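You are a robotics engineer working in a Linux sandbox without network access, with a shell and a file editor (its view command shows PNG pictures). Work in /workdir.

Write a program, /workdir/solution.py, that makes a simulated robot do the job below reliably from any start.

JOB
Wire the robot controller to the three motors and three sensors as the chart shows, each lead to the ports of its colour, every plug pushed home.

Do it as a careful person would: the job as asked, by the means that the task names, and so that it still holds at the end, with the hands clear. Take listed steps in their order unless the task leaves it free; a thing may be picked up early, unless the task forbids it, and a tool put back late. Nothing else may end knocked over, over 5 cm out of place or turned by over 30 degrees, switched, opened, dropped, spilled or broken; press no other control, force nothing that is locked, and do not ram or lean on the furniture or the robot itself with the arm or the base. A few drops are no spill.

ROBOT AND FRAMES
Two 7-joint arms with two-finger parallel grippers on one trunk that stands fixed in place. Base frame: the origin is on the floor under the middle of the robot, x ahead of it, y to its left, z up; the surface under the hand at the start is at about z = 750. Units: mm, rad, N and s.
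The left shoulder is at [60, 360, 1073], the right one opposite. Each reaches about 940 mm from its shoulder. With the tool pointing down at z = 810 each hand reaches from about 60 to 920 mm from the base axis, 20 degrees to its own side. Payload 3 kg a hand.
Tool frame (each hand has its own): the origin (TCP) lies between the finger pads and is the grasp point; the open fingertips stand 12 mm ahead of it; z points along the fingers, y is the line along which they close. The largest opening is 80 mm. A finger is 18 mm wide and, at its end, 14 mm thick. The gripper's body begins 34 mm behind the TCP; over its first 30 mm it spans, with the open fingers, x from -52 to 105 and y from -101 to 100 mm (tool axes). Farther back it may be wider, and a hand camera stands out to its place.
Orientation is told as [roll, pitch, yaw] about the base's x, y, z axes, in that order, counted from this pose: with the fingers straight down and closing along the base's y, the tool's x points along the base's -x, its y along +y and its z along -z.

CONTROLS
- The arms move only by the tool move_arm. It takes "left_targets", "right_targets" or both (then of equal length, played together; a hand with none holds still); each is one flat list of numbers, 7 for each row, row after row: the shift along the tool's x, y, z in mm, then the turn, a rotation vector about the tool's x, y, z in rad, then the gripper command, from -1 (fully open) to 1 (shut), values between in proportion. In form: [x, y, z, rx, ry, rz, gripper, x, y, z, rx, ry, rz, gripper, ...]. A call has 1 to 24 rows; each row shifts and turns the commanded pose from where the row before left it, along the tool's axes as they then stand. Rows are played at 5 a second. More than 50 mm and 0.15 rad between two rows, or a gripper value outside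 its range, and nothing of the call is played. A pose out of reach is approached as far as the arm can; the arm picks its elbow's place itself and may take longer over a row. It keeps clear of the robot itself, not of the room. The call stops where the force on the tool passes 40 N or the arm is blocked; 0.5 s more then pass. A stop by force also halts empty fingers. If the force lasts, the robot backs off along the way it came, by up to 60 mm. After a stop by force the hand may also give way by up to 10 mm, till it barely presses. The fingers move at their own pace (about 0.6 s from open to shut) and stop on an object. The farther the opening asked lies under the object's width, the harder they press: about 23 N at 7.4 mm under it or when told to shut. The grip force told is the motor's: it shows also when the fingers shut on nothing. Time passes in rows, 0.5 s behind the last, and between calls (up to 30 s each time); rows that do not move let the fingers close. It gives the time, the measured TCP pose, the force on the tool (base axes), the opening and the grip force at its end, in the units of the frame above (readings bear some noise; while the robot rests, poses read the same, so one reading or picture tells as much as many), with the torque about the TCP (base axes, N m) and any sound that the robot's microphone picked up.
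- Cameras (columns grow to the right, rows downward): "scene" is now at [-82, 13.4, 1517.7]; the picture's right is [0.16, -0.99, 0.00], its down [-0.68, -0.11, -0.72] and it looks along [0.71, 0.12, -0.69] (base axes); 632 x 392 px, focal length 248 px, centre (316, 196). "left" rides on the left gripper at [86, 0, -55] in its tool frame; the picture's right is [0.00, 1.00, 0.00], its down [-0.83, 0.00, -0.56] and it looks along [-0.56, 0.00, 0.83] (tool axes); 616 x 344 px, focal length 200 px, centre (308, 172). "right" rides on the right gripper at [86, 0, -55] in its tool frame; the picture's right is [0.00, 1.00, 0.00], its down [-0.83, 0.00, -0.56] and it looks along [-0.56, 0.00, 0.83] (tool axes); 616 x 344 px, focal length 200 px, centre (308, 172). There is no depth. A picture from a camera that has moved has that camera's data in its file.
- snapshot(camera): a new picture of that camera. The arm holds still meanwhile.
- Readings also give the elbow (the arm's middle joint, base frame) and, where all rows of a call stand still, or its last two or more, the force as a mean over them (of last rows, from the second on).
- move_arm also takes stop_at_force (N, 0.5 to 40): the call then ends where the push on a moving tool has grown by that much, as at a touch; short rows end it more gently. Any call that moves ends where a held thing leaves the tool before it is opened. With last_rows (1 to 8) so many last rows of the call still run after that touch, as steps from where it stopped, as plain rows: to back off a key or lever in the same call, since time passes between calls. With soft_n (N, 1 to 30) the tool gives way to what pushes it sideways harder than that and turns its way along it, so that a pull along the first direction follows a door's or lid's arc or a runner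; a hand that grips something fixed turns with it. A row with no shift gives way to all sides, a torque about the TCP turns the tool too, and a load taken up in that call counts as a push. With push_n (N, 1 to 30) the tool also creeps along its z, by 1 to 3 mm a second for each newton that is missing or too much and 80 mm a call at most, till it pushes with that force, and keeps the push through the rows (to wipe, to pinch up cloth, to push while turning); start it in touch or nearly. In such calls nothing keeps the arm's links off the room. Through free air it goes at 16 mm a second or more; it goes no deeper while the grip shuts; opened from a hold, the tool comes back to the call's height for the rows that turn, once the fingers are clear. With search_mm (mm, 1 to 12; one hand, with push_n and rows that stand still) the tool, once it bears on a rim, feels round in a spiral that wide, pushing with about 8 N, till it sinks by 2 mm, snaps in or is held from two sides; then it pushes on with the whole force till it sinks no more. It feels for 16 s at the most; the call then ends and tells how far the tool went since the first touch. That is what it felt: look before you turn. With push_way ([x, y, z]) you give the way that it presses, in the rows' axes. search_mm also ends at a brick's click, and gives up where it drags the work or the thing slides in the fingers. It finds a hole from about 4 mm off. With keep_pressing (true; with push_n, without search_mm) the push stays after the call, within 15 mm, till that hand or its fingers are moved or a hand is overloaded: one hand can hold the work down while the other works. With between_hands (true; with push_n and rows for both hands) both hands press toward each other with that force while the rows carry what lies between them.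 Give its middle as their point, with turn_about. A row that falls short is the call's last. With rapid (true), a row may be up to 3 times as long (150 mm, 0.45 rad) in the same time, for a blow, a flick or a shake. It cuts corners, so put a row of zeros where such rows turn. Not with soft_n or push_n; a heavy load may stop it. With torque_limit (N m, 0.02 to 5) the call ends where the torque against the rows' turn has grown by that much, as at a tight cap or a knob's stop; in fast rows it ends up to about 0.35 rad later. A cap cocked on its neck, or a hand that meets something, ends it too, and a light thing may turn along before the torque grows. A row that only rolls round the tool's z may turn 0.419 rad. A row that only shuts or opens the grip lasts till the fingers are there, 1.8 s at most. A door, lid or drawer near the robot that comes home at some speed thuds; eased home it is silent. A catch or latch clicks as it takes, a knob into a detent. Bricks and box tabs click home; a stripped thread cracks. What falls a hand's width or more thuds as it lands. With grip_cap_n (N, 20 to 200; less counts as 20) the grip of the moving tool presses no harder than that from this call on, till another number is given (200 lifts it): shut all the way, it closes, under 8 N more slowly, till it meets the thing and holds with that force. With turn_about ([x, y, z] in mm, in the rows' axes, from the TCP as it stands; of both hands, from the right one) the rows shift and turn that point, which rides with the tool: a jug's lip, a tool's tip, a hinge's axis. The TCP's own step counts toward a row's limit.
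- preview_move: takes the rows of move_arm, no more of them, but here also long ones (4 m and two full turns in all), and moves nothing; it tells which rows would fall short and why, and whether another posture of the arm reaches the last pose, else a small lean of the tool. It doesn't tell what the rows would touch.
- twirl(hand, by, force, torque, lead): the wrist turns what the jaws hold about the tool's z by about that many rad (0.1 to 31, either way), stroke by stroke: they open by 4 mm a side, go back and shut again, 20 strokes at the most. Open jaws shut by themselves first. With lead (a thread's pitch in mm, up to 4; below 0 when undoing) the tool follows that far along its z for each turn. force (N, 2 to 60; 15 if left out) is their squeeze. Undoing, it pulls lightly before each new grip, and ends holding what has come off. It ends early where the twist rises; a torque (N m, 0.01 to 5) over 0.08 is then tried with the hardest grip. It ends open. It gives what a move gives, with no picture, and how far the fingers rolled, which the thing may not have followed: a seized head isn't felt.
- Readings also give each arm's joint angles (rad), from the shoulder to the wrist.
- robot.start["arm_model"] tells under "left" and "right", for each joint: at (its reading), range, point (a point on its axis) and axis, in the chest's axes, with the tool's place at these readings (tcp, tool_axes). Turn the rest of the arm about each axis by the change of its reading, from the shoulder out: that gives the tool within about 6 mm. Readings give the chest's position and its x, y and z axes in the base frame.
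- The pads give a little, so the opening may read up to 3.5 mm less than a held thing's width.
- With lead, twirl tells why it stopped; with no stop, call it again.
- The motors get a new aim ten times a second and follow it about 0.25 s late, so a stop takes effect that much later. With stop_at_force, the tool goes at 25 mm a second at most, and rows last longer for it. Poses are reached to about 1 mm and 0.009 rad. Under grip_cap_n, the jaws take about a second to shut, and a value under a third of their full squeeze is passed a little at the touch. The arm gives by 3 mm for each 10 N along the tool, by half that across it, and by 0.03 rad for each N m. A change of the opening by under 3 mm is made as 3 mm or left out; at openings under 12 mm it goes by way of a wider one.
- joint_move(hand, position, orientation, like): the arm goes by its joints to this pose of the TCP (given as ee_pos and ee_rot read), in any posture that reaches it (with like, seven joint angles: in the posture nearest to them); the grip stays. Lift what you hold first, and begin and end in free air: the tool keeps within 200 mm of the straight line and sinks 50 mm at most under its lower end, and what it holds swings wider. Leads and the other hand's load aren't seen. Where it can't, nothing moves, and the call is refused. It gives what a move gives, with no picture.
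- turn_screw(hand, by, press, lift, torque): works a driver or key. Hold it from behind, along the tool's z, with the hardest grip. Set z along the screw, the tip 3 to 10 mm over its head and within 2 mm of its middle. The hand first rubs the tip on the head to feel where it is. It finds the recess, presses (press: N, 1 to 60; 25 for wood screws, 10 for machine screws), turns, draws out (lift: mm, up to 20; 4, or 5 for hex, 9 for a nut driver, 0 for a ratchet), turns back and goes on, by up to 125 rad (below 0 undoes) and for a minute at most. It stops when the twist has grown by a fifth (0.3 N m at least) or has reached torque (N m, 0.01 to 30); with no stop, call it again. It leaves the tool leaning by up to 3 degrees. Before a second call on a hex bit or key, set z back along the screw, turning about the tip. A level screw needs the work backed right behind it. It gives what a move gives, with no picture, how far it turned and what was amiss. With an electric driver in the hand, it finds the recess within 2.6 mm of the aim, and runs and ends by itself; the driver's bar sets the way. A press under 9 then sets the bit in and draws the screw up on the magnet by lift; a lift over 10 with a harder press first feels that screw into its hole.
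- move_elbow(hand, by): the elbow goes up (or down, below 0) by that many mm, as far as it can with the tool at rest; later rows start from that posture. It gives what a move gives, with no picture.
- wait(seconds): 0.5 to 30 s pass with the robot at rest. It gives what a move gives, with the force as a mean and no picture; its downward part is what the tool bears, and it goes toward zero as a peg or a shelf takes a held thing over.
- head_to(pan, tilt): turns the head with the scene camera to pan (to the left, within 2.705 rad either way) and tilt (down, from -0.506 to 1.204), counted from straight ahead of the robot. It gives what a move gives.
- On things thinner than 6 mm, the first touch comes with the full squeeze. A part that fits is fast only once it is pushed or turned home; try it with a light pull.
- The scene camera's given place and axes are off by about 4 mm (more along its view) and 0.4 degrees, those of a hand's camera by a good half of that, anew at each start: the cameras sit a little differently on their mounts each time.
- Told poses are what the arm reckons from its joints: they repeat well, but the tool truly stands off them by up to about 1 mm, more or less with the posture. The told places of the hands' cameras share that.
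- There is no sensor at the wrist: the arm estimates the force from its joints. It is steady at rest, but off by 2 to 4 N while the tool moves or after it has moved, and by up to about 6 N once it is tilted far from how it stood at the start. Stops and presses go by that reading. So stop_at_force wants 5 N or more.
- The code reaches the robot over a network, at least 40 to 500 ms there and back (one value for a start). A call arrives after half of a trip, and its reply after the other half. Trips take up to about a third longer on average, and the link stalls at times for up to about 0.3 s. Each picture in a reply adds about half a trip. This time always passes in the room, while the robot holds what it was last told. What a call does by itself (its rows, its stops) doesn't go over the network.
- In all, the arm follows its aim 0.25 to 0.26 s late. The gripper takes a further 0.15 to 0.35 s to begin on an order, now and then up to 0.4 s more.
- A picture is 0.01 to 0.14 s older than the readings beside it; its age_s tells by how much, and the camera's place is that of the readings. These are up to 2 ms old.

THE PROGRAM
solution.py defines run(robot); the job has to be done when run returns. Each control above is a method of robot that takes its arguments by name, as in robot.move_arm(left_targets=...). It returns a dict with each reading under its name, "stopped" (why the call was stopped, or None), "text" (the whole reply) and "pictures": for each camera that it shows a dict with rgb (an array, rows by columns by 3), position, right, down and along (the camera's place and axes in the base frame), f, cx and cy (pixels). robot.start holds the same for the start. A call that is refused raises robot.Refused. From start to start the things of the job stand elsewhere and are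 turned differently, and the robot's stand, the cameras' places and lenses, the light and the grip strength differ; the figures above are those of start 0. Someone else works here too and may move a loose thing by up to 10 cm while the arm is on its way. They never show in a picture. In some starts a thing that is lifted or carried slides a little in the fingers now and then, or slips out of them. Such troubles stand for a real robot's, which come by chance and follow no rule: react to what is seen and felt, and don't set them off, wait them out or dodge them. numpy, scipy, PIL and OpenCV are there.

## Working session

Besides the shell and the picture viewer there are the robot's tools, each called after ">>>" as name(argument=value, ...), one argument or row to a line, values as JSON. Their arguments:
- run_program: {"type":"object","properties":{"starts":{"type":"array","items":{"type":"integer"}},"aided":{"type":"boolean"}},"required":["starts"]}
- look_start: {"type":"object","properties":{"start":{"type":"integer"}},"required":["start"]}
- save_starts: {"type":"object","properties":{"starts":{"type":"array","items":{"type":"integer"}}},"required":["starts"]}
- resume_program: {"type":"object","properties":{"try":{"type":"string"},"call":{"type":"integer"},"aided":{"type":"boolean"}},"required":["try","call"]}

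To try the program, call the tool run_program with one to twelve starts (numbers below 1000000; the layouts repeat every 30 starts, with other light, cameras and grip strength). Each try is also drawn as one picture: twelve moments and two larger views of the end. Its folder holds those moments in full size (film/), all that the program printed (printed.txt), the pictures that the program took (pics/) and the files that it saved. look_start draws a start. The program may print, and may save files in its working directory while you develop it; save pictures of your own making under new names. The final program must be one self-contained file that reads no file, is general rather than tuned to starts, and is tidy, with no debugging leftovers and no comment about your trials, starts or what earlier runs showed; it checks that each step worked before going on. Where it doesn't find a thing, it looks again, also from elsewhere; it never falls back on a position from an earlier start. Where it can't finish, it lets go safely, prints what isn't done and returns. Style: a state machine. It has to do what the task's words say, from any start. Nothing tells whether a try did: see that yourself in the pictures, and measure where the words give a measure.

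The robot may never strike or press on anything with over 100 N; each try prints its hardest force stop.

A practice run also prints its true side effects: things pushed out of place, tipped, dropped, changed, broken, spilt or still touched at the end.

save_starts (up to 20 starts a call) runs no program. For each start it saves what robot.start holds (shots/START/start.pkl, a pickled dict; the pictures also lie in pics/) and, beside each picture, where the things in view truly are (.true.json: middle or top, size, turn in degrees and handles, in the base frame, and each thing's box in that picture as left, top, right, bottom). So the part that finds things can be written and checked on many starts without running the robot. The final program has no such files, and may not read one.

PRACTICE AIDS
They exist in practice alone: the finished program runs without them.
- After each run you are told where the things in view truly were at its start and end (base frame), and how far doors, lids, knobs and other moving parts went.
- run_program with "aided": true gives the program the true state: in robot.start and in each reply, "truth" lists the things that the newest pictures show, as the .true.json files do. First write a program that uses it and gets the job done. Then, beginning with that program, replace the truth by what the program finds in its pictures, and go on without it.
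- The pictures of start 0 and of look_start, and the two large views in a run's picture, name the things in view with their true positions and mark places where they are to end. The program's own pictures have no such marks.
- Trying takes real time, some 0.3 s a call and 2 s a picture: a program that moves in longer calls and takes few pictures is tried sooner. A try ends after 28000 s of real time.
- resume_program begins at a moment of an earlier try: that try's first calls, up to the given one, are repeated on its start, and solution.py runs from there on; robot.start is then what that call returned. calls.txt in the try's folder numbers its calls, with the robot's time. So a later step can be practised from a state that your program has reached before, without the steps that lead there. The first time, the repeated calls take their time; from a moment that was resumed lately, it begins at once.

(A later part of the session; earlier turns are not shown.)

```bash
cd /workdir && ls && wc -l src/*.py dbg.py && cat src/a_base.py src/b_pic.py
```

```text
__pycache__
ba.py
build.sh
dbg.py
dev.py
geo.py
lg.py
lib0.py
mont.py
old
pics
pv.py
runs
shots
solution.py
sq.py
src
start0
t10.py
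t8.py
t9.py
v
   85 src/a_base.py
  215 src/b_pic.py
  146 src/c_plug.py
  101 src/d_rig.py
  100 src/d_z_map.py
   69 src/e_arm.py
  131 src/f_plan.py
  276 src/g_job.py
   92 dbg.py
 1215 total
"""Wire a robot controller to three motors and three sensors.

Lengths are mm, angles rad, poses 4 x 4 matrices in the base frame. The frame of a plug
has x toward its nose and y across its wide side; that of a port has x into it and z up.
"""
from collections import namedtuple
from dataclasses import dataclass
from enum import Enum, auto
from itertools import product

import cv2
import numpy as np
from scipy.ndimage import gaussian_filter1d, uniform_filter1d
from scipy.spatial.transform import Rotation

COLOURS = ("red", "yellow", "blue")
BENCH_Z = 750.0
PORT_Z = BENCH_Z + 45.4


# ---------------------------------------------------------------- geometry

def frame(position=(0, 0, 0), turn=None):
    pose = np.eye(4)
    pose[:3, 3] = position
    if turn is not None:
        pose[:3, :3] = turn
    return pose


def euler(roll=0.0, pitch=0.0, yaw=0.0):
    return Rotation.from_euler("xyz", [roll, pitch, yaw]).as_matrix()


def twist(step):
    """The pose made of a shift (first three) and a rotation vector (last three)."""
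    return frame(step[:3], Rotation.from_rotvec(step[3:]).as_matrix())


def untwist(pose):
    return np.r_[pose[:3, 3], Rotation.from_matrix(pose[:3, :3]).as_rotvec()]


def invert(pose):
    return frame(-pose[:3, :3].T @ pose[:3, 3], pose[:3, :3].T)


def apply(pose, points):
    return np.asarray(points, float) @ pose[:3, :3].T + pose[:3, 3]


def shifted(pose, shift):
    """The pose moved along the base axes."""
    return frame(shift) @ pose


def distance(pose, other):
    return np.linalg.norm((pose - other)[:3, 3])


def angles(pose):
    """Roll, pitch and yaw."""
    return Rotation.from_matrix(pose[:3, :3]).as_euler("xyz")


def direction(yaw):
    return np.stack([np.cos(yaw), np.sin(yaw), np.zeros_like(yaw)], axis=-1)


def ramp(value, low, high):
    return np.clip((value - low) / (high - low), 0.0, 1.0)


def box(xs, ys, zs):
    return np.array(list(product(xs, ys, zs)), float)


FINGERS_DOWN = np.diag([-1.0, 1.0, -1.0])


def hand_pose(position, yaw=0.0, lean=0.0):
    """A tool pose whose fingers lean forward from straight down."""
    return frame(position, euler(0, -lean, yaw) @ FINGERS_DOWN)


# ---------------------------------------------------------------- pictures

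MOUNT = frame([85.6, 0, -54.8], np.array([[0, 1, 0], [-0.8275, 0, -0.5615], [-0.5615, 0, 0.8275]]).T)
BENCH_RGB = np.array([0.6, 1.0, 0.85])


def likeness(rgb, tint):
    """From 0 to 1: how much balanced pixels look like that tint (a colour, bench, lead, metal or black)."""
    r, g, b = rgb[..., 0], rgb[..., 1], rgb[..., 2]
    top = np.maximum(np.maximum(r, g), b)
    scale = top + 0.1
    if tint == "red":
        return ramp((r - np.maximum(g, b)) / scale, 0.12, 0.4)
    if tint == "yellow":
        return ramp(np.minimum(g - b, 2.5 * (r - 0.8 * g)) / scale, 0.2, 0.45) * ramp(g / scale, 0.45, 0.6)
    if tint == "blue":
        return ramp(np.minimum(b - g, 2.5 * (g - r)) / scale, 0.08, 0.3)
    if tint == "bench":
        return ramp(np.minimum(g - r, 4 * (g - 0.9 * b)) / scale, 0.12, 0.25) * ramp((g - b) / scale, 0.35, 0.25)
    if tint == "lead":
        return np.max([likeness(rgb, colour) for colour in COLOURS], axis=0)
    if tint == "metal":
        return 1 - np.maximum(likeness(rgb, "lead"), likeness(rgb, "bench"))
    spread = (top - np.minimum(np.minimum(r, g), b)) / scale
    return ramp(top, 0.85, 0.55) * ramp(spread, 0.36, 0.22)


def finger_parts(opening):
    """Convex pieces of the two fingers, in the tool frame."""
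    parts = []
    for side in (-1, 1):
        def span(near, far):
            return side * (opening / 2 + near), side * (opening / 2 + far)
        waist, knee = box((-9, 9), span(10, 16), [-7]), box((-10.5, 10.5), span(14, 28), [-24])
        parts += [box((-9, 9), span(0, 15), (-7, 12)), np.vstack([waist, knee]),
                  np.vstack([knee, box((-11, 11), span(13, 28), [-40])])]
    return parts


class Picture:
    """A picture of a hand's camera, its colours balanced on the bench top."""

    def __init__(self, shot, mount, opening):
        told = frame(shot["position"], np.array([shot["right"], shot["down"], shot["along"]], float).T)
        self.tool = told @ invert(MOUNT)
        self.opening = opening
        self.focal = shot["f"]
        self.centre = np.array([shot["cx"], shot["cy"]]) - 0.5
        rgb = np.asarray(shot["rgb"], np.float32)[..., :3]
        r, g, b = rgb[..., 0], rgb[..., 1], rgb[..., 2]
        green = (g > 1.25 * r) & (g > 0.98 * b) & (g > 30)
        bench = np.median(rgb[green], axis=0) if green.sum() > 500 else 125 * BENCH_RGB
        self.rgb = rgb * (BENCH_RGB / bench).astype(np.float32)
        self.maps = {}
        self.set_mount(mount)

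    def set_mount(self, mount):
        self.pose = self.tool @ mount
        self.view = invert(self.pose)
        self.place = self.pose[:3, 3]
        hidden = np.zeros(self.rgb.shape[:2], np.uint8)
        for part in finger_parts(self.opening) + [box((-2, 19), (-100, 100), [-42, -50])]:
            corners = self.project(apply(self.tool, part))
            cv2.fillConvexPoly(hidden, cv2.convexHull(np.round(corners).astype(np.int32)), 1)
        self.hidden = cv2.dilate(hidden, np.ones((5, 5), np.uint8))

    def project(self, points):
        local = apply(self.view, points)
        return self.centre + self.focal * local[..., :2] / np.maximum(local[..., 2:], 1.0)

    @staticmethod
    def read(image, pixels):
        flat = np.asarray(pixels, np.float32).reshape(-1, 2)
        grid = np.pad(flat, ((0, -len(flat) % 256), (0, 0))).reshape(-1, 256, 2)
        values = cv2.remap(image, grid, None, cv2.INTER_LINEAR, borderMode=cv2.BORDER_REPLICATE)
        return values.reshape((-1,) + image.shape[2:])[:len(flat)].reshape(pixels.shape[:-1] + image.shape[2:])

    def tint(self, name):
        if name not in self.maps:
            self.maps[name] = likeness(self.rgb, name).astype(np.float32)
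        return self.maps[name]

    def shows(self, points):
        """Which points lie in the picture and are not behind the hand."""
        pixels = self.project(points)
        size = np.array(self.rgb.shape[1::-1])
        inside = np.all((pixels > 2) & (pixels < size - 3), axis=-1)
        local = apply(invert(self.tool), points)
        between = (np.abs(local[..., 1]) < self.opening / 2 + 1.5) & (local[..., 2] > -15) & (local[..., 0] > -60)
        return inside & (between | (self.read(self.hidden, pixels) == 0))

    def amount(self, name, points):
        return self.read(self.tint(name), self.project(points))


# ---------------------------------------------------------------- fitting shapes to edges

Part = namedtuple("Part", "points tint")
Fit = namedtuple("Fit", "pose support")
STEP_PX = 0.5
CONTRAST = {"red": (1, -1, 0), "yellow": (0, 1, -1), "blue": (-1, 0, 1)}


def hull_of(picture, points):
    """Indices and pixels of the outline's corners, and the outward normal of each side."""
    pixels = picture.project(points)
    order = cv2.convexHull(pixels.astype(np.float32), returnPoints=False).ravel()
    corners = pixels[order]
    sides = np.roll(corners, -1, axis=0) - corners
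    lengths = np.maximum(np.linalg.norm(sides, axis=1), 1e-9)
    return order, corners, np.c_[sides[:, 1], -sides[:, 0]] / lengths[:, None], lengths


def depth_inside(hull, pixels):
    _, corners, normals, _ = hull
    return -np.max(np.einsum("nkc,kc->nk", pixels[:, None] - corners, normals), axis=1)


def outline(shape, pose, picture):
    """For each tinted part: visible points of its outline (shape frame) and their normals."""
    hulls = [hull_of(picture, apply(pose, part.points)) for part in shape]
    eye = apply(invert(pose), picture.place)
    gaps = [max(part.points[:, 0].min() - eye[0], eye[0] - part.points[:, 0].max()) for part in shape]
    for part, (order, _, normals, lengths), gap in zip(shape, hulls, gaps):
        if part.tint is None:
            continue
        ends = np.r_[0, np.cumsum(lengths)]
        along = np.linspace(0, ends[-1], int(np.clip(ends[-1] / 1.5, 12, 90)), endpoint=False)
        side = np.searchsorted(ends, along, "right") - 1
        share = ((along - ends[side]) / lengths[side])[:, None]
        points = part.points[order[side]] * (1 - share) + part.points[np.roll(order, -1)[side]] * share
        world = apply(pose, points)
        keep = picture.shows(world)
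        for hull, other_gap in zip(hulls, gaps):
            if other_gap < gap:
                keep &= depth_inside(hull, picture.project(world)) < -0.7
        if keep.any():
            yield points[keep], normals[side][keep], part.tint


def find_edges(picture, pixels, normals, tint, reach):
    """How far along each normal the tint ends (px), and how clearly."""
    offsets = np.arange(-reach - 3, reach + 3.01, STEP_PX)
    profile = picture.read(picture.rgb, pixels[:, None] + offsets[:, None] * normals[:, None])
    change = gaussian_filter1d(profile, 1.3, axis=1, order=1)
    slope = np.maximum(-change @ CONTRAST[tint], 0) if tint in CONTRAST else np.linalg.norm(change, axis=2)
    inside = uniform_filter1d(likeness(profile, tint), 3, axis=1)
    drop = np.roll(inside, 4, axis=1) - np.roll(inside, -4, axis=1)
    peak = (slope >= np.roll(slope, 1, axis=1)) & (slope > np.roll(slope, -1, axis=1)) & (np.abs(offsets) <= reach)
    score = peak * np.maximum(drop, 0) * np.sqrt(slope / slope.max(axis=1, keepdims=True).clip(1e-6))
    best = np.argmax(score * (1 - 0.4 * (offsets / (reach + 3)) ** 2), axis=1)
    rows = np.arange(len(pixels))
    before, at, after = (slope[rows, (best + k) % len(offsets)] for k in (-1, 0, 1))
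    fine = 0.5 * (before - after) / np.minimum(before - 2 * at + after, -1e-9)
    return offsets[best] + STEP_PX * np.clip(fine, -1, 1), ramp(score[rows, best], 0.15, 0.5)


def fit(shape, start, pictures, spread, reaches=(5, 4, 3, 2, 2), trace=outline, prior=None):
    """Refine a shape's pose on the edges in the pictures.

    spread: how far the pose may lie off the prior, along and about the shape's own axes.
    The support of the result is the share of its outline that lies on an edge.
    """
    pose, support = start, 0.0
    back = invert(start if prior is None else prior)
    stiffness = np.diag(1 / np.square(spread, dtype=float))
    for reach in reaches:
        slopes, misses, weights = [], [], []
        for picture in pictures:
            for points, normals, tint in trace(shape, pose, picture):
                world = apply(pose, points)
                miss, weight = find_edges(picture, picture.project(world), normals, tint, reach)
                local = apply(picture.view, world)
                pull = np.c_[normals, -np.sum(normals * local[:, :2], axis=1) / local[:, 2]]
                pull = (pull * picture.focal / local[:, 2:]) @ (picture.view @ pose)[:3, :3]
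                slopes.append(np.c_[pull, np.cross(points, pull)])
                misses.append(miss)
                weights.append(weight)
        if not slopes:
            return Fit(pose, 0.0)
        slope, miss, weight = np.vstack(slopes), np.concatenate(misses), np.concatenate(weights)
        step, off = np.zeros(6), untwist(back @ pose)
        for width in np.linspace(reach, reach / 4, 5):
            trust = weight / (1 + ((miss - slope @ step) / width) ** 2) ** 2
            step = np.linalg.solve(slope.T @ (slope * trust[:, None]) + stiffness,
                                   slope.T @ (trust * miss) - stiffness @ off)
        pose = pose @ twist(step)
        support = float(np.mean(weight * (np.abs(miss - slope @ step) < 1.0)))
    return Fit(pose, support)


# ---------------------------------------------------------------- the hand cameras' true mounts

PAD_EDGES = np.array([[[-9.68, 0.52, -4.64], [-9.81, 7.41, -4.75]], [[-8.5, 7.95, -5.78], [8.5, 7.97, -5.79]],
                      [[8.94, 9.41, -6.49], [8.73, 9.38, 11.0]], [[8.34, 8.83, 10.23], [7.67, 1.51, 10.58]]])


def pad_outline(_, pose, picture):
    """The straight edges of the black finger pads, in the tool frame."""
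    for side, (first, last) in product((-1, 1), PAD_EDGES):
        points = (np.linspace(first, last, 14)[2:-2] + [0, picture.opening / 2, 0]) * [1, side, 1]
        pixels = picture.project(apply(pose, points))
        along = (pixels[-1] - pixels[0]) / np.linalg.norm(pixels[-1] - pixels[0])
        yield points, np.tile(side * np.array([-along[1], along[0]]), (len(points), 1)), "black"


def find_mount(picture):
    """The camera's pose on the hand, from where the finger pads show."""
    tries = [fit(None, picture.tool @ frame(MOUNT[:3, :3] @ [right, down, 0]), [picture],
                 [3, 3, 3, 0.004, 0.004, 0.004], (8, 6, 4, 3, 2, 2), pad_outline, picture.tool)
             for right, down in product((-3, 0, 3), repeat=2)]
    best = max(tries, key=lambda result: result.support)
    return Fit(invert(best.pose) @ picture.pose, best.support)
```

```bash
cd /workdir && cat src/c_plug.py src/d_rig.py
```

```text
# ---------------------------------------------------------------- plugs

KINDS = ("motor", "sensor")
PLUG_Z = BENCH_Z + 7.5
NOSE = 25.5
WIDTH = {"motor": 18.0, "sensor": 15.0}
BODY = {"motor": (-12.5, 15.5), "sensor": (-13.0, 5.2)}
Plug = namedtuple("Plug", "kind colour pose score")


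def turned(*sections):
    """Points of a round part, from (place along the axis, radius) pairs."""
    around = np.linspace(0, 2 * np.pi, 20, endpoint=False)
    return np.array([[x, radius * np.cos(a), radius * np.sin(a)] for x, radius in sections for a in around])


def squared(*sections):
    """Points of a square part, from (place along the axis, width, height, chamfer) sections."""
    return np.vstack([box([x], (cut_y - wide / 2, wide / 2 - cut_y), (cut_z - high / 2, high / 2 - cut_z))
                      for x, wide, high, chamfer in sections for cut_y, cut_z in ((0, chamfer), (chamfer, 0))])


def plug_shape(kind, colour):
    """Cable end, black boot, coloured body and nose."""
    back, front = BODY[kind]
    tail = [Part(turned((back - 26, 2.5), (back - 12, 2.5)), None), Part(turned((back - 12, 3), (back, 4.7)), "black")]
    if kind == "motor":
        body = squared((back, 14.6, 11.6, 0.6), (back + 1.7, 18, 15, 1.6), (front - 0.8, 18, 15, 1.6), (front, 16.4, 13.4, 1.1))
        return tail + [Part(body, colour), Part(squared((front, 11.5, 7.5, 0.5), (NOSE, 11.5, 7.5, 0.5)), "black")]
    return tail + [Part(turned((back, 5.7), (back + 2.1, 7.5), (front, 7.5)), colour),
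                   Part(turned((front, 7.5), (15.2, 7.5)), "metal"), Part(turned((15.2, 4.5), (NOSE, 4.5)), "metal")]


def rough_score(picture, kind, colour, poses):
    """How well lying plugs at these poses agree with the picture, judged on a few points."""
    def mean(tint, points):
        return picture.amount(tint, points @ poses[:, :3, :3].transpose(0, 2, 1) + poses[:, None, :3, 3]).mean(axis=1)

    back, front = BODY[kind]
    side = WIDTH[kind] / 2
    body = mean(colour, box(np.linspace(back + 2, front - 2, 5), (3 - side, 0, side - 3), [3]))
    beside = mean(colour, box(np.linspace(back, front, 4), (-side - 4, side + 4), [0]))
    boot = mean("black", box((-21, -18, -15.5), [0], [1]))
    cable = mean(colour, box((-28, -32, -36), [0], [0]))
    ahead = box((front + 5, front + 8), (-3, 0, 3), [3])
    nose = mean("black" if kind == "motor" else "metal", ahead) - mean(colour, ahead)
    return 3 * body - beside + boot + cable + 0.7 * nose


def fill(picture, shape, pose, colour):
    """The share of the parts' visible area that has their tint; None when little of the body shows."""
    hulls = [hull_of(picture, apply(pose, part.points)) for part in shape]
    shares = []
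    for part, hull in zip(shape, hulls):
        low, high = part.points.min(axis=0), part.points.max(axis=0)
        points = apply(pose, box(*(np.linspace(a, b, 7)[1:-1] for a, b in zip(low, high))))
        pixels = picture.project(points)
        keep = picture.shows(points) & (depth_inside(hull, pixels) > 0.7)
        if part.tint in COLOURS and keep.mean() < 0.4:
            return None
        for other in hulls:
            if other is not hull:
                keep &= depth_inside(other, pixels) < 0
        if part.tint and keep.sum() >= 6:
            covered = sum(picture.amount(c, points[keep]) for c in COLOURS if c != colour)
            found = np.minimum(picture.amount(part.tint, points[keep]) + 0.6 * covered, 1).mean()
            shares += [found] * (3 if part.tint in COLOURS else 1)
    return float(np.mean(shares)) if shares else None


def fit_plug(kind, colour, start, pictures, spread, reaches=(4, 3, 2, 2)):
    shape = plug_shape(kind, colour)
    pose, support = fit(shape, start, pictures, spread, reaches)
    fills = [share for share in (fill(picture, shape, pose, colour) for picture in pictures) if share is not None]
    return Plug(kind, colour, pose, support * np.mean(fills) if fills else 0.0)


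def thick_spots(picture, colour, window):
    """Places at plug height where the colour is too broad for a cable."""
    (near, far), (right, left) = window
    grid = np.stack(np.meshgrid(np.arange(near, far, 2.0), np.arange(right, left, 2.0), [PLUG_Z], indexing="ij"), -1)[:, :, 0]
    away = np.linalg.norm(grid - picture.place, axis=-1)
    seen = picture.shows(grid) & (away < 3.2 * (picture.place[2] - PLUG_Z))
    broad = cv2.GaussianBlur(picture.amount(colour, grid) * seen, None, 2.2)
    peaks = (broad > 0.7) & (broad >= cv2.dilate(broad, np.ones((7, 7), np.uint8)))
    return grid[peaks]


def distinct(plugs, least):
    """The plugs of at least that score, and of those at one place only the best."""
    kept = []
    for plug in sorted(plugs, key=lambda plug: -plug.score):
        if plug.score > least and all(distance(plug.pose, other.pose) > 13 for other in kept):
            kept.append(plug)
    return kept


def find_plugs(picture, window, colours=COLOURS):
    """The plugs that lie on the bench within the window (x range, y range)."""
    turns = np.array([frame(turn=euler(yaw=yaw)) for yaw in np.linspace(0, 2 * np.pi, 30, endpoint=False)])
    offsets = box((-6, -3, 0, 3, 6), (-6, -3, 0, 3, 6), [0])
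    found = []
    for colour in colours:
        for spot in thick_spots(picture, colour, window):
            poses = np.repeat(turns, len(offsets), axis=0)
            poses[:, :3, 3] = spot + np.tile(offsets, (len(turns), 1))
            for kind in KINDS:
                scores = rough_score(picture, kind, colour, poses)
                if scores.max() > 3.4:
                    found.append(fit_plug(kind, colour, poses[scores.argmax()], [picture], [4, 4, 1.5, 0.1, 0.05, 0.2]))
    return distinct(found, 0.2)


def nearest_views(pictures, pose, count=3):
    """The pictures that show a plug at this pose from nearest by."""
    axis = apply(pose, box((-20, -10, 0, 10), [0], [0]))
    showing = [picture for picture in pictures if picture.shows(axis).all()]
    return sorted(showing, key=lambda picture: np.linalg.norm(picture.place - pose[:3, 3]))[:count]


def settle_plug(plug, eye, pictures):
    """Fit a plug that was seen from one place to several pictures: it may lie higher, or on its side."""
    views = nearest_views(pictures, plug.pose)
    ray = (eye - plug.pose[:3, 3]) / (eye[2] - plug.pose[2, 3])
    poses = np.array([shifted(plug.pose, ray * rise) for rise in range(0, 42, 3)])
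    scores = sum((rough_score(view, plug.kind, plug.colour, poses) for view in views), -0.02 * np.arange(len(poses)))
    tries = []
    for roll in (0, 0.5, -0.5, np.pi / 2) if plug.kind == "motor" else (0,):
        start = poses[scores.argmax()] @ frame(turn=euler(roll))
        tries.append(fit_plug(plug.kind, plug.colour, start, views, [4, 4, 3, 0.15, 0.15, 0.15]))
        if tries[0].score > 0.62:
            break
    return max(tries, key=lambda result: result.score + 0.04 * (result is tries[0]))


def gather_plugs(pictures, window):
    """The loose plugs found in any of the pictures."""
    found = [(plug, picture.place) for picture in pictures for plug in find_plugs(picture, window)]
    plugs, tried = [], []
    for plug, eye in sorted(found, key=lambda pair: -pair[0].score):
        if not any(other[:2] == plug[:2] and distance(other.pose, plug.pose) < 8 for other in tried):
            tried.append(plug)
            plugs.append(settle_plug(plug, eye, pictures))
    return distinct(plugs, 0.25)


# ---------------------------------------------------------------- the controller, motors and sensors

LABEL_RISE = 23.2
HOME = 16.0
HOLE = {"motor": box([0], (-6.5, 6.5), (-4.5, 4.5)), "sensor": turned((0, 5.0))}


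@dataclass(eq=False)
class Port:
    kind: str
    colour: str
    pose: np.ndarray
    on_controller: bool
    filled: bool = False
    home: bool = False
    tries: int = 0

    def seat(self, short=0.0):
        """The pose of a plug that is that far short of home."""
        return self.pose @ frame([-HOME - short, 0, 0])

    def __str__(self):
        return f"{self.colour} {self.kind} lead at the {'controller' if self.on_controller else self.kind}"


def label_shape(colour):
    return [Part(box([0], (-11, 11), (LABEL_RISE - 7.5, LABEL_RISE + 7.5)), colour)]


def label_spots(pictures, colour):
    """Places of ports whose label would explain a patch of this colour in the pictures."""
    xs, ys = np.arange(560.0, 960.0, 4.0), np.arange(-700.0, 700.0, 2.0)
    heights = PORT_Z + LABEL_RISE + np.array([-11.5, -4.5, 0, 4.5, 11.5])
    grid = np.stack(np.meshgrid(xs, ys, heights, indexing="ij"), -1)
    total, views = 0.0, 0.0
    for picture in pictures:
        amount = picture.amount(colour, grid)
        band, border = amount[..., 1:4].mean(axis=-1), amount[..., [0, 4]].mean(axis=-1)
        inside = np.mean([np.roll(band, k, axis=1) for k in (-4, -3, 3, 4)], axis=0)
        beside = np.mean([np.roll(band, k, axis=1) for k in (-8, 8)], axis=0)
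        offset = grid[:, :, 2] - picture.place
        seen = picture.shows(grid[:, :, 2]) & (np.abs(offset[..., 1]) < 1.1 * offset[..., 0])
        seen = uniform_filter1d(seen.astype(float), 13, axis=1) > 0.99
        total = total + seen * (inside - beside - uniform_filter1d(border, 9, axis=1))
        views = views + seen
    response = cv2.GaussianBlur((total / (views + 0.3)).astype(np.float32), None, 1.0)
    peaks = (response > 0.25) & (response >= cv2.dilate(response, np.ones((15, 15), np.uint8)))
    return [(response[i, j], np.array([xs[i], ys[j], PORT_Z])) for i, j in zip(*np.nonzero(peaks))]


def squareness(pictures, pose):
    """How much darker the corners of a square hole at this port are than its surroundings."""
    shares = []
    for picture in pictures:
        def light(points):
            return picture.read(picture.rgb, picture.project(apply(pose, points))).mean()

        if picture.shows(apply(pose, box([0], (-9, 9), (-7, 7)))).all():
            shares.append((light(box([0], (-3, 3), (-5.5, 5.5))) - light(box([0], (-5.3, 5.3), (-2, 2))))
                          / light(box([0], (-9, 9), (-7, 7))))
    return np.mean(shares) if shares else 0.0


def find_ports(pictures):
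    """The twelve ports from left to right, or None unless all are found."""
    spots = {colour: label_spots(pictures, colour) for colour in COLOURS}

    def along_line(x, slope):
        near = {colour: [spot for spot in spots[colour] if abs(spot[1][0] - x - slope * spot[1][1]) < 14] for colour in COLOURS}
        return [(colour, *spot) for colour in COLOURS for spot in sorted(near[colour], key=lambda s: -s[0])[:4]]

    row = max((along_line(x, slope) for x in np.arange(560, 960, 5) for slope in np.linspace(-0.2, 0.2, 11)),
              key=lambda labels: sum(response for _, response, _ in labels))
    if len(row) < 12:
        return None
    row.sort(key=lambda label: -label[2][1])
    colours, places = [label[0] for label in row], np.array([label[2] for label in row])
    if any(set(colours[first:first + 3]) != set(COLOURS) for first in (0, 3, 6, 9)):
        return None
    for spread in ([5, 3, 0.5], [0.3, 2, 0.5]):
        slope, x = np.polyfit(places[:, 1], places[:, 0], 1)
        starts = [frame([x + slope * y, y, PORT_Z], euler(yaw=-np.arctan(slope))) for y in places[:, 1]]
        poses = [fit(label_shape(colour), start, pictures, spread + [1e-4] * 3, (4, 3, 2)).pose
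                 for colour, start in zip(colours, starts)]
        places = np.array([pose[:3, 3] for pose in poses])
    square = np.array([squareness(pictures, pose) for pose in poses])
    kinds = KINDS if square[:6].sum() > square[6:].sum() else KINDS[::-1]
    return [Port(kinds[index // 6], colour, pose, 3 <= index < 9) for index, (colour, pose) in enumerate(zip(colours, poses))]


def plug_in_port(port, pictures):
    """How far short of home a plug sits in the port, judged against the port's label; None if it is empty."""
    views = nearest_views(pictures, port.seat())
    plug = max((fit_plug(port.kind, port.colour, port.seat(short), views, [3, 2, 1, 0.01, 0.05, 0.05]) for short in (0, 6)),
               key=lambda plug: plug.score)
    if plug.score < 0.2:
        return None
    label = fit(label_shape(port.colour), port.pose, views, [2, 2, 1, 1e-4, 1e-4, 1e-4], (4, 3, 2))
    return -HOME - apply(invert(label.pose), plug.pose[:3, 3])[0]
```

```bash
cd /workdir && cat src/d_z_map.py src/e_arm.py
```

```text
# ---------------------------------------------------------------- the bench as last seen

CELL = 2.0
LEVELS = BENCH_Z + np.arange(2.5, 52, 3.0)
TRACE_STEP = 6.0


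def paint(image, pixels, value):
    """Fill the convex outline of the pixels."""
    cv2.fillConvexPoly(image, cv2.convexHull(np.round(pixels * 8).astype(np.int32)), value, shift=3)


def cable_tints(picture, plugs, panel):
    """A picture's cable colours, and for each pixel the height below which it can't tell of a cable."""
    tints = cv2.dilate(np.dstack([picture.tint(colour) for colour in COLOURS]), np.ones((2, 2), np.uint8))
    shade = np.zeros(picture.hidden.shape, np.float32)
    things = [([panel], "blue", np.inf)]
    for plug in plugs:
        parts = [apply(plug.pose, part.points) for part in plug_shape(plug.kind, plug.colour)[1:]]
        things.append((parts, plug.colour, plug.pose[2, 3] + 4))
    for parts, colour, height in things:
        mask = np.zeros_like(picture.hidden)
        for points in parts:
            paint(mask, picture.project(points), 1)
        mask = cv2.dilate(mask, np.ones((5, 5), np.uint8)) > 0
        tints[mask, COLOURS.index(colour)] = 0
        shade[mask] = np.minimum(height, LEVELS[-1] + 1)
    return tints, shade


class Scene:
    """The loose plugs and, carved out of several pictures, a map from above of each colour's cables."""

    def __init__(self, pictures, ports):
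        face = np.mean([port.pose[0, 3] for port in ports])
        ys = [picture.place[1] for picture in pictures]
        window = (face - 400, face - 8), (min(ys) - 170, max(ys) + 170)
        self.corner = np.array(window)[:, 0]
        self.loose = [plug for plug in gather_plugs(pictures, window)
                      if all(distance(plug.pose, port.seat(3)) > 13 for port in ports)]
        self.plugs = self.loose + [Plug(port.kind, port.colour, port.seat(), 1.0) for port in ports if port.filled]
        panel = np.vstack([apply(port.pose, box([0], (-28, 28), (-42, 42))) for port in ports if port.on_controller])
        self.cables = self.carve(pictures, window, panel)

    def carve(self, pictures, window, panel):
        """For each colour and cell: the least height at which a cable may run there; 0 where there is none."""
        xs, ys = (np.arange(low, high, CELL) for low, high in window)
        points = np.stack(np.meshgrid(xs, ys, LEVELS, indexing="ij"), -1).reshape(-1, 3)
        views, votes = np.zeros(len(points)), np.zeros((len(points), len(COLOURS)))
        for picture in sorted(pictures, key=lambda picture: picture.place[0]):
            tints, shade = cable_tints(picture, self.plugs, panel)
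            pixels = picture.project(points)
            tinted = picture.read(tints, pixels + 0.5) > 0.35
            telling = picture.shows(points) & (points[:, 2] > picture.read(shade, pixels))
            keep = ~telling | tinted.any(axis=1)
            points, views, votes = points[keep], (views + telling)[keep], (votes + tinted * telling[:, None])[keep]
        cables = {}
        for colour, count in zip(COLOURS, votes.T):
            cable = points[(count >= 2) & (count > 0.5 * views)]
            cable = cable[np.argsort(-cable[:, 2])]
            cables[colour] = np.zeros((len(xs), len(ys)), np.float32)
            cables[colour][tuple(np.round(self.cells(cable)).astype(int).T)] = cable[:, 2] - BENCH_Z
        return cables

    def cells(self, points):
        return (points[..., :2] - self.corner) / CELL

    def read(self, layer, points):
        return Picture.read(layer, self.cells(points)[..., ::-1])

    def trace(self, plug):
        """Points along a plug's cable, from its boot on, for as far as it can be followed."""
        own = cv2.GaussianBlur(np.sign(self.cables[plug.colour]), None, 1.2)
        crossing = 0.4 * cv2.GaussianBlur(np.sign(sum(self.cables.values())), None, 1.2)
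        ground = np.maximum(np.minimum(own, 0.8), crossing)
        paths = apply(plug.pose, [[[BODY[plug.kind][0] - 12, 0, 0]]])
        yaws, scores, bends = np.array([angles(plug.pose)[2] + np.pi]), np.zeros(1), np.linspace(-0.36, 0.36, 7)
        for _ in range(32):
            yaws = (yaws[:, None] + bends).ravel()
            paths = np.repeat(paths, len(bends), axis=0)
            paths = np.concatenate([paths, paths[:, -1:] + TRACE_STEP * direction(yaws)[:, None]], axis=1)
            scores = (scores[:, None] - 2 * bends ** 2).ravel() + self.read(ground, paths[:, -1])
            best = np.argsort(-scores)[:150]
            paths, yaws, scores = paths[best], yaws[best], scores[best]
        return paths[0, :np.argmax(np.cumsum(self.read(own, paths[0]) - 0.15)) + 1]

    def obstacles(self, plug, path):
        """A map of all but this plug and the stretch of its cable along the path."""
        layer = self.cables[plug.colour].copy()
        line = np.vstack([apply(plug.pose, [NOSE, 0, 0]), path])
        cv2.polylines(layer, [np.round(self.cells(line)[:, ::-1]).astype(np.int32)], False, 0, 7)
        paint(layer, self.cells(apply(plug.pose, box((-26, 30), (-13, 13), [0])))[:, ::-1], 0)
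        layer = np.sign(layer + sum(self.cables[colour] for colour in COLOURS if colour != plug.colour))
        for other in self.plugs:
            if other is not plug:
                for part in plug_shape(other.kind, other.colour)[1:]:
                    paint(layer, self.cells(apply(other.pose, part.points))[:, ::-1], 1)
        return layer


# ---------------------------------------------------------------- arms

SHOULDER = np.array([60.0, 360.0, 1073.0])
SHUT, WIDE = 0.0, 80.0


class Arm:
    """One arm with its gripper and camera."""

    def __init__(self, robot, side):
        self.robot, self.side = robot, side
        self.sign = 1 if side == "left" else -1
        self.mount = MOUNT
        self.parked = False
        self.read(robot.start)
        self.asked = WIDE

    def read(self, reply):
        self.pose = frame(reply[f"{self.side}_ee_pos"], euler(*reply[f"{self.side}_ee_rot"]) @ FINGERS_DOWN)
        self.force = np.array(reply[f"{self.side}_contact_force"], float)
        self.opening = reply[f"{self.side}_width"]
        self.stopped = reply["stopped"]
        self.heard = " ".join(line for line in reply["text"].splitlines() if line.startswith("heard"))

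    def margin(self, pose):
        """How far the wrist would stay within the arm's reach."""
        reach = pose[:3, 3] - 207 * pose[:3, 2] - SHOULDER * [1, self.sign, 1]
        along = reach @ pose[:3, 2]
        return 719 - np.hypot(along, np.sqrt(reach @ reach - along ** 2) - 88)

    def play(self, rows, **options):
        for first in range(0, len(rows), 24):
            targets = [float(value) for row in rows[first:first + 24] for value in (*row, 1 - self.asked / 40)]
            self.read(self.robot.move_arm(**{f"{self.side}_targets": targets}, **options))
            if self.stopped:
                return False
        return True

    def move(self, *poses, opening=None, step=45.0, touch=None):
        """Go straight through the poses; True if nothing stopped the hand. touch: the force that stops it."""
        self.asked = self.asked if opening is None else opening
        self.parked = False
        rows, here = [], self.pose
        for pose in poses:
            shift, turn = (pose - here)[:3, 3], untwist(invert(here) @ pose)[3:]
            count = int(max(1, np.ceil(np.linalg.norm(shift) / step), np.ceil(np.linalg.norm(turn) / 0.12)))
            for done in range(count):
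                axes = here[:3, :3] @ Rotation.from_rotvec(turn * done / count).as_matrix()
                rows.append(np.r_[shift @ axes, turn] / count)
            here = pose
        return self.play(rows, **({} if touch is None else {"stop_at_force": touch}))

    def grip(self, opening):
        self.asked = opening
        self.play([np.zeros(6)] * 2)

    def above(self, height):
        """The present pose, raised to that height if it is lower."""
        return shifted(self.pose, [0, 0, max(0.0, height - self.pose[2, 3])])

    def look(self):
        return Picture(self.robot.snapshot(camera=self.side)["pictures"][self.side], self.mount, self.opening)

    def park(self):
        if not self.parked:
            self.move(self.above(BENCH_Z + 170), hand_pose([450, 480 * self.sign, BENCH_Z + 280]))
            self.parked = True
```

```bash
cd /workdir && cat src/f_plan.py
```

```text
# ---------------------------------------------------------------- choosing what to do next

RIG_HEIGHT = 100.0
CABLE_LENGTH = 430.0
HAND_HULL = np.vstack([box(np.linspace(-20, 20, 9), np.linspace(-100, 100, 41), [-34]),
                       box((-52, -40, -28), (-15, 0, 15), [-47])])
Plan = namedtuple("Plan", "cost plug port arm pose opening shift", defaults=[None])


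def resting(plug):
    """The pose in which the jaws will hold a plug: unrolled, and flat if it lies on the bench."""
    (x, y, z), (_, pitch, yaw) = plug.pose[:3, 3], angles(plug.pose)
    if z < PLUG_Z + 2.5:
        z, pitch = PLUG_Z, 0.0
    return frame([x, y, z], euler(0, pitch, yaw))


def grasp_pose(point, floor, yaw, lean):
    """The hand over a point, its fingertips at the height of floor."""
    return hand_pose([point[0], point[1], floor + 9 * np.sin(lean) + 12 * np.cos(lean)], yaw, lean)


def plug_grasp_pose(pose, back, lean):
    point = apply(pose, [-back, 0, 0])
    return grasp_pose(point, max(point[2] - 6.3, BENCH_Z + 1.2), angles(pose)[2], lean)


def rig_clearance(pose, opening, ports, with_plugs=True):
    """The least gap between the hand and the rig with the plugs that are in it."""
    to_rig = invert(ports[0].pose)
    points = apply(to_rig @ pose, np.vstack([HAND_HULL] + finger_parts(opening)))
    span = apply(to_rig, ports[-1].pose[:3, 3])[1]
    gap = np.max([-points[:, 0], points[:, 1] - 40, span - 40 - points[:, 1],
                  points[:, 2] + PORT_Z - BENCH_Z - RIG_HEIGHT], axis=0).min()
    for port in ports:
        if port.filled and with_plugs:
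            offset = points - apply(to_rig, port.pose[:3, 3])
            for length, radius in ((29, 10), (45, 4)):
                nearest = np.clip(offset[:, :1], -length, 0) * [1, 0, 0]
                gap = min(gap, np.linalg.norm(offset - nearest, axis=1).min() - radius)
    return gap


class Planner:
    """The ways to get one loose plug nearer to its port."""

    def __init__(self, scene, plug, port, ports, arms):
        self.scene, self.plug, self.port, self.ports, self.arms = scene, plug, port, ports, arms
        self.pose = resting(plug)
        self.path = scene.trace(plug)
        self.obstacles = scene.obstacles(plug, self.path)
        self.mate = next(other for other in ports if other is not port and (other.kind, other.colour) == plug[:2])

    def crowding(self, points, yaw, opening, ahead=0.0, margin=0.0):
        """How much is in the way of the fingers at these points: about 1 for a cable across one finger."""
        side = opening / 2 + 15 + margin
        spots = box(np.arange(-9 - margin, 12.1 + ahead + margin, 1.5), np.linspace(-side, side, int(side / 0.75)), [0])
        weights = np.where(np.abs(spots[:, 1]) < opening / 2, 2.0, spots[:, 0] <= 12 + margin)
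        return self.scene.read(self.obstacles, np.asarray(points)[..., None, :] + spots @ euler(yaw=yaw).T) @ weights / 45

    def covering(self):
        """How likely the cable is to come to lie on other loose plugs, once this one is in its port."""
        here, there = self.port.pose[:3, 3], self.mate.pose[:3, 3]
        across = (there - here) / 2
        out = -self.port.pose[:3, 0] * np.sqrt((CABLE_LENGTH / 2) ** 2 - across @ across)
        share = np.linspace(0.2, 1, 30)[:, None]
        leg = here + out * share + across * share ** 1.8
        gaps = [np.linalg.norm((leg - other.pose[:3, 3])[:, :2], axis=1).min() for other in self.scene.loose if other is not self.plug]
        return np.sum(ramp(np.array(gaps), 50, 20))

    def direct(self):
        """Plans that take the plug by its body to the port."""
        yaw = angles(self.pose)[2]
        if self.plug.kind == "motor" and abs(np.sin(angles(self.plug.pose)[0])) > 0.6:
            return
        for back, extra in product((2, 5, 8), (12, 8, 5)):
            opening = WIDTH[self.plug.kind] + extra
            crowd = self.crowding(apply(self.pose, [-back, 0, 0]), yaw, opening, ahead=10 + back)
            for lean in np.radians([18, 22, 25, 13]):
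                pose = plug_grasp_pose(self.pose, back, lean)
                pushed = self.port.seat() @ invert(self.pose) @ pose
                if rig_clearance(pose, opening, self.ports) < 3 or rig_clearance(pushed, opening, self.ports, False) < 3:
                    continue
                for arm in self.arms:
                    margin = min(arm.margin(pose), arm.margin(shifted(pushed, [6, 0, 0])))
                    if margin > 6:
                        cost = 2 * crowd + 0.02 * (back - 2) + 0.02 * (12 - extra) + abs(lean - 0.31) + 0.3 * ramp(margin, 40, 6)
                        yield Plan(cost, self.plug, self.port, arm, pose, opening)

    def shifts(self):
        """Shifts of the plug over the bench, and how badly it would lie after each."""
        place, yaw = self.pose[:3, 3], angles(self.pose)[2]
        shifts = np.vstack([far * direction(np.linspace(0, 2 * np.pi, 24, endpoint=False)) for far in range(30, 151, 15)])
        width = WIDTH[self.plug.kind] + 12
        costs = sum(self.crowding(place + shifts, yaw, width, 12, margin) / 3 for margin in (0, 6, 14))
        out = -apply(invert(self.port.pose), place + shifts)[:, 0]
        costs += 3 * ramp(out, 85 + 50 * abs(np.sin(yaw)), 50) + 3 * ramp(out, 220, 300) + 0.002 * np.linalg.norm(shifts, axis=1)
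        grasp = plug_grasp_pose(self.pose, 2, 0.38)
        pushed = self.port.seat(-6) @ invert(self.pose) @ grasp
        able = [arm for arm in self.arms if arm.margin(pushed) > 6] or self.arms
        costs += [ramp(max(arm.margin(shifted(grasp, shift)) for arm in able), 30, -90) * 4 for shift in shifts]
        return shifts, costs

    def pulls(self):
        """Plans that take the cable and draw the plug to a free place."""
        shifts, costs = self.shifts()
        for index in range(2, len(self.path) - 2):
            point, behind = self.path[index], index * TRACE_STEP
            way = self.path[index - 2] - self.path[index + 2]
            yaw = np.arctan2(way[1], way[0])
            if not 0 < self.scene.read(self.scene.cables[self.plug.colour], point) < 12:
                continue
            chord = direction(np.arctan2(*(self.pose[:3, 3] - point)[1::-1]))
            drawn = np.maximum(-shifts @ chord, 0)
            sway = np.linalg.norm(shifts + drawn[:, None] * chord, axis=1)
            total = costs + sway * (0.002 + (behind / 600) ** 2 + behind / 20000) + 0.002 * behind + 0.3 * ramp(behind, 24, 12)
            if self.mate.filled:
                span = np.linalg.norm(point + shifts - self.mate.seat(25)[:3, 3], axis=1)
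                total += 5 * ramp(span, CABLE_LENGTH - behind - 110, CABLE_LENGTH - behind - 40)
            shift = shifts[total.argmin()]
            for opening, lean, turn in product((20, 14), np.radians([4, 14]), (0, -0.4, 0.4)):
                heading = (yaw + np.pi / 2) % np.pi - np.pi / 2 + turn
                pose = grasp_pose(point, BENCH_Z + 0.4 - 3 * lean, heading, lean)
                cost = total.min() + 2 * self.crowding(point, heading, opening) + 0.02 * (20 - opening) + lean + abs(turn)
                if min(rig_clearance(end, opening, self.ports) for end in (pose, shifted(pose, shift))) > 3:
                    for arm in self.arms:
                        margin = min(arm.margin(pose), arm.margin(shifted(pose, shift)))
                        if margin > 6:
                            yield Plan(cost + 0.3 * ramp(margin, 60, 6), self.plug, self.port, arm, pose, opening, shift)
```

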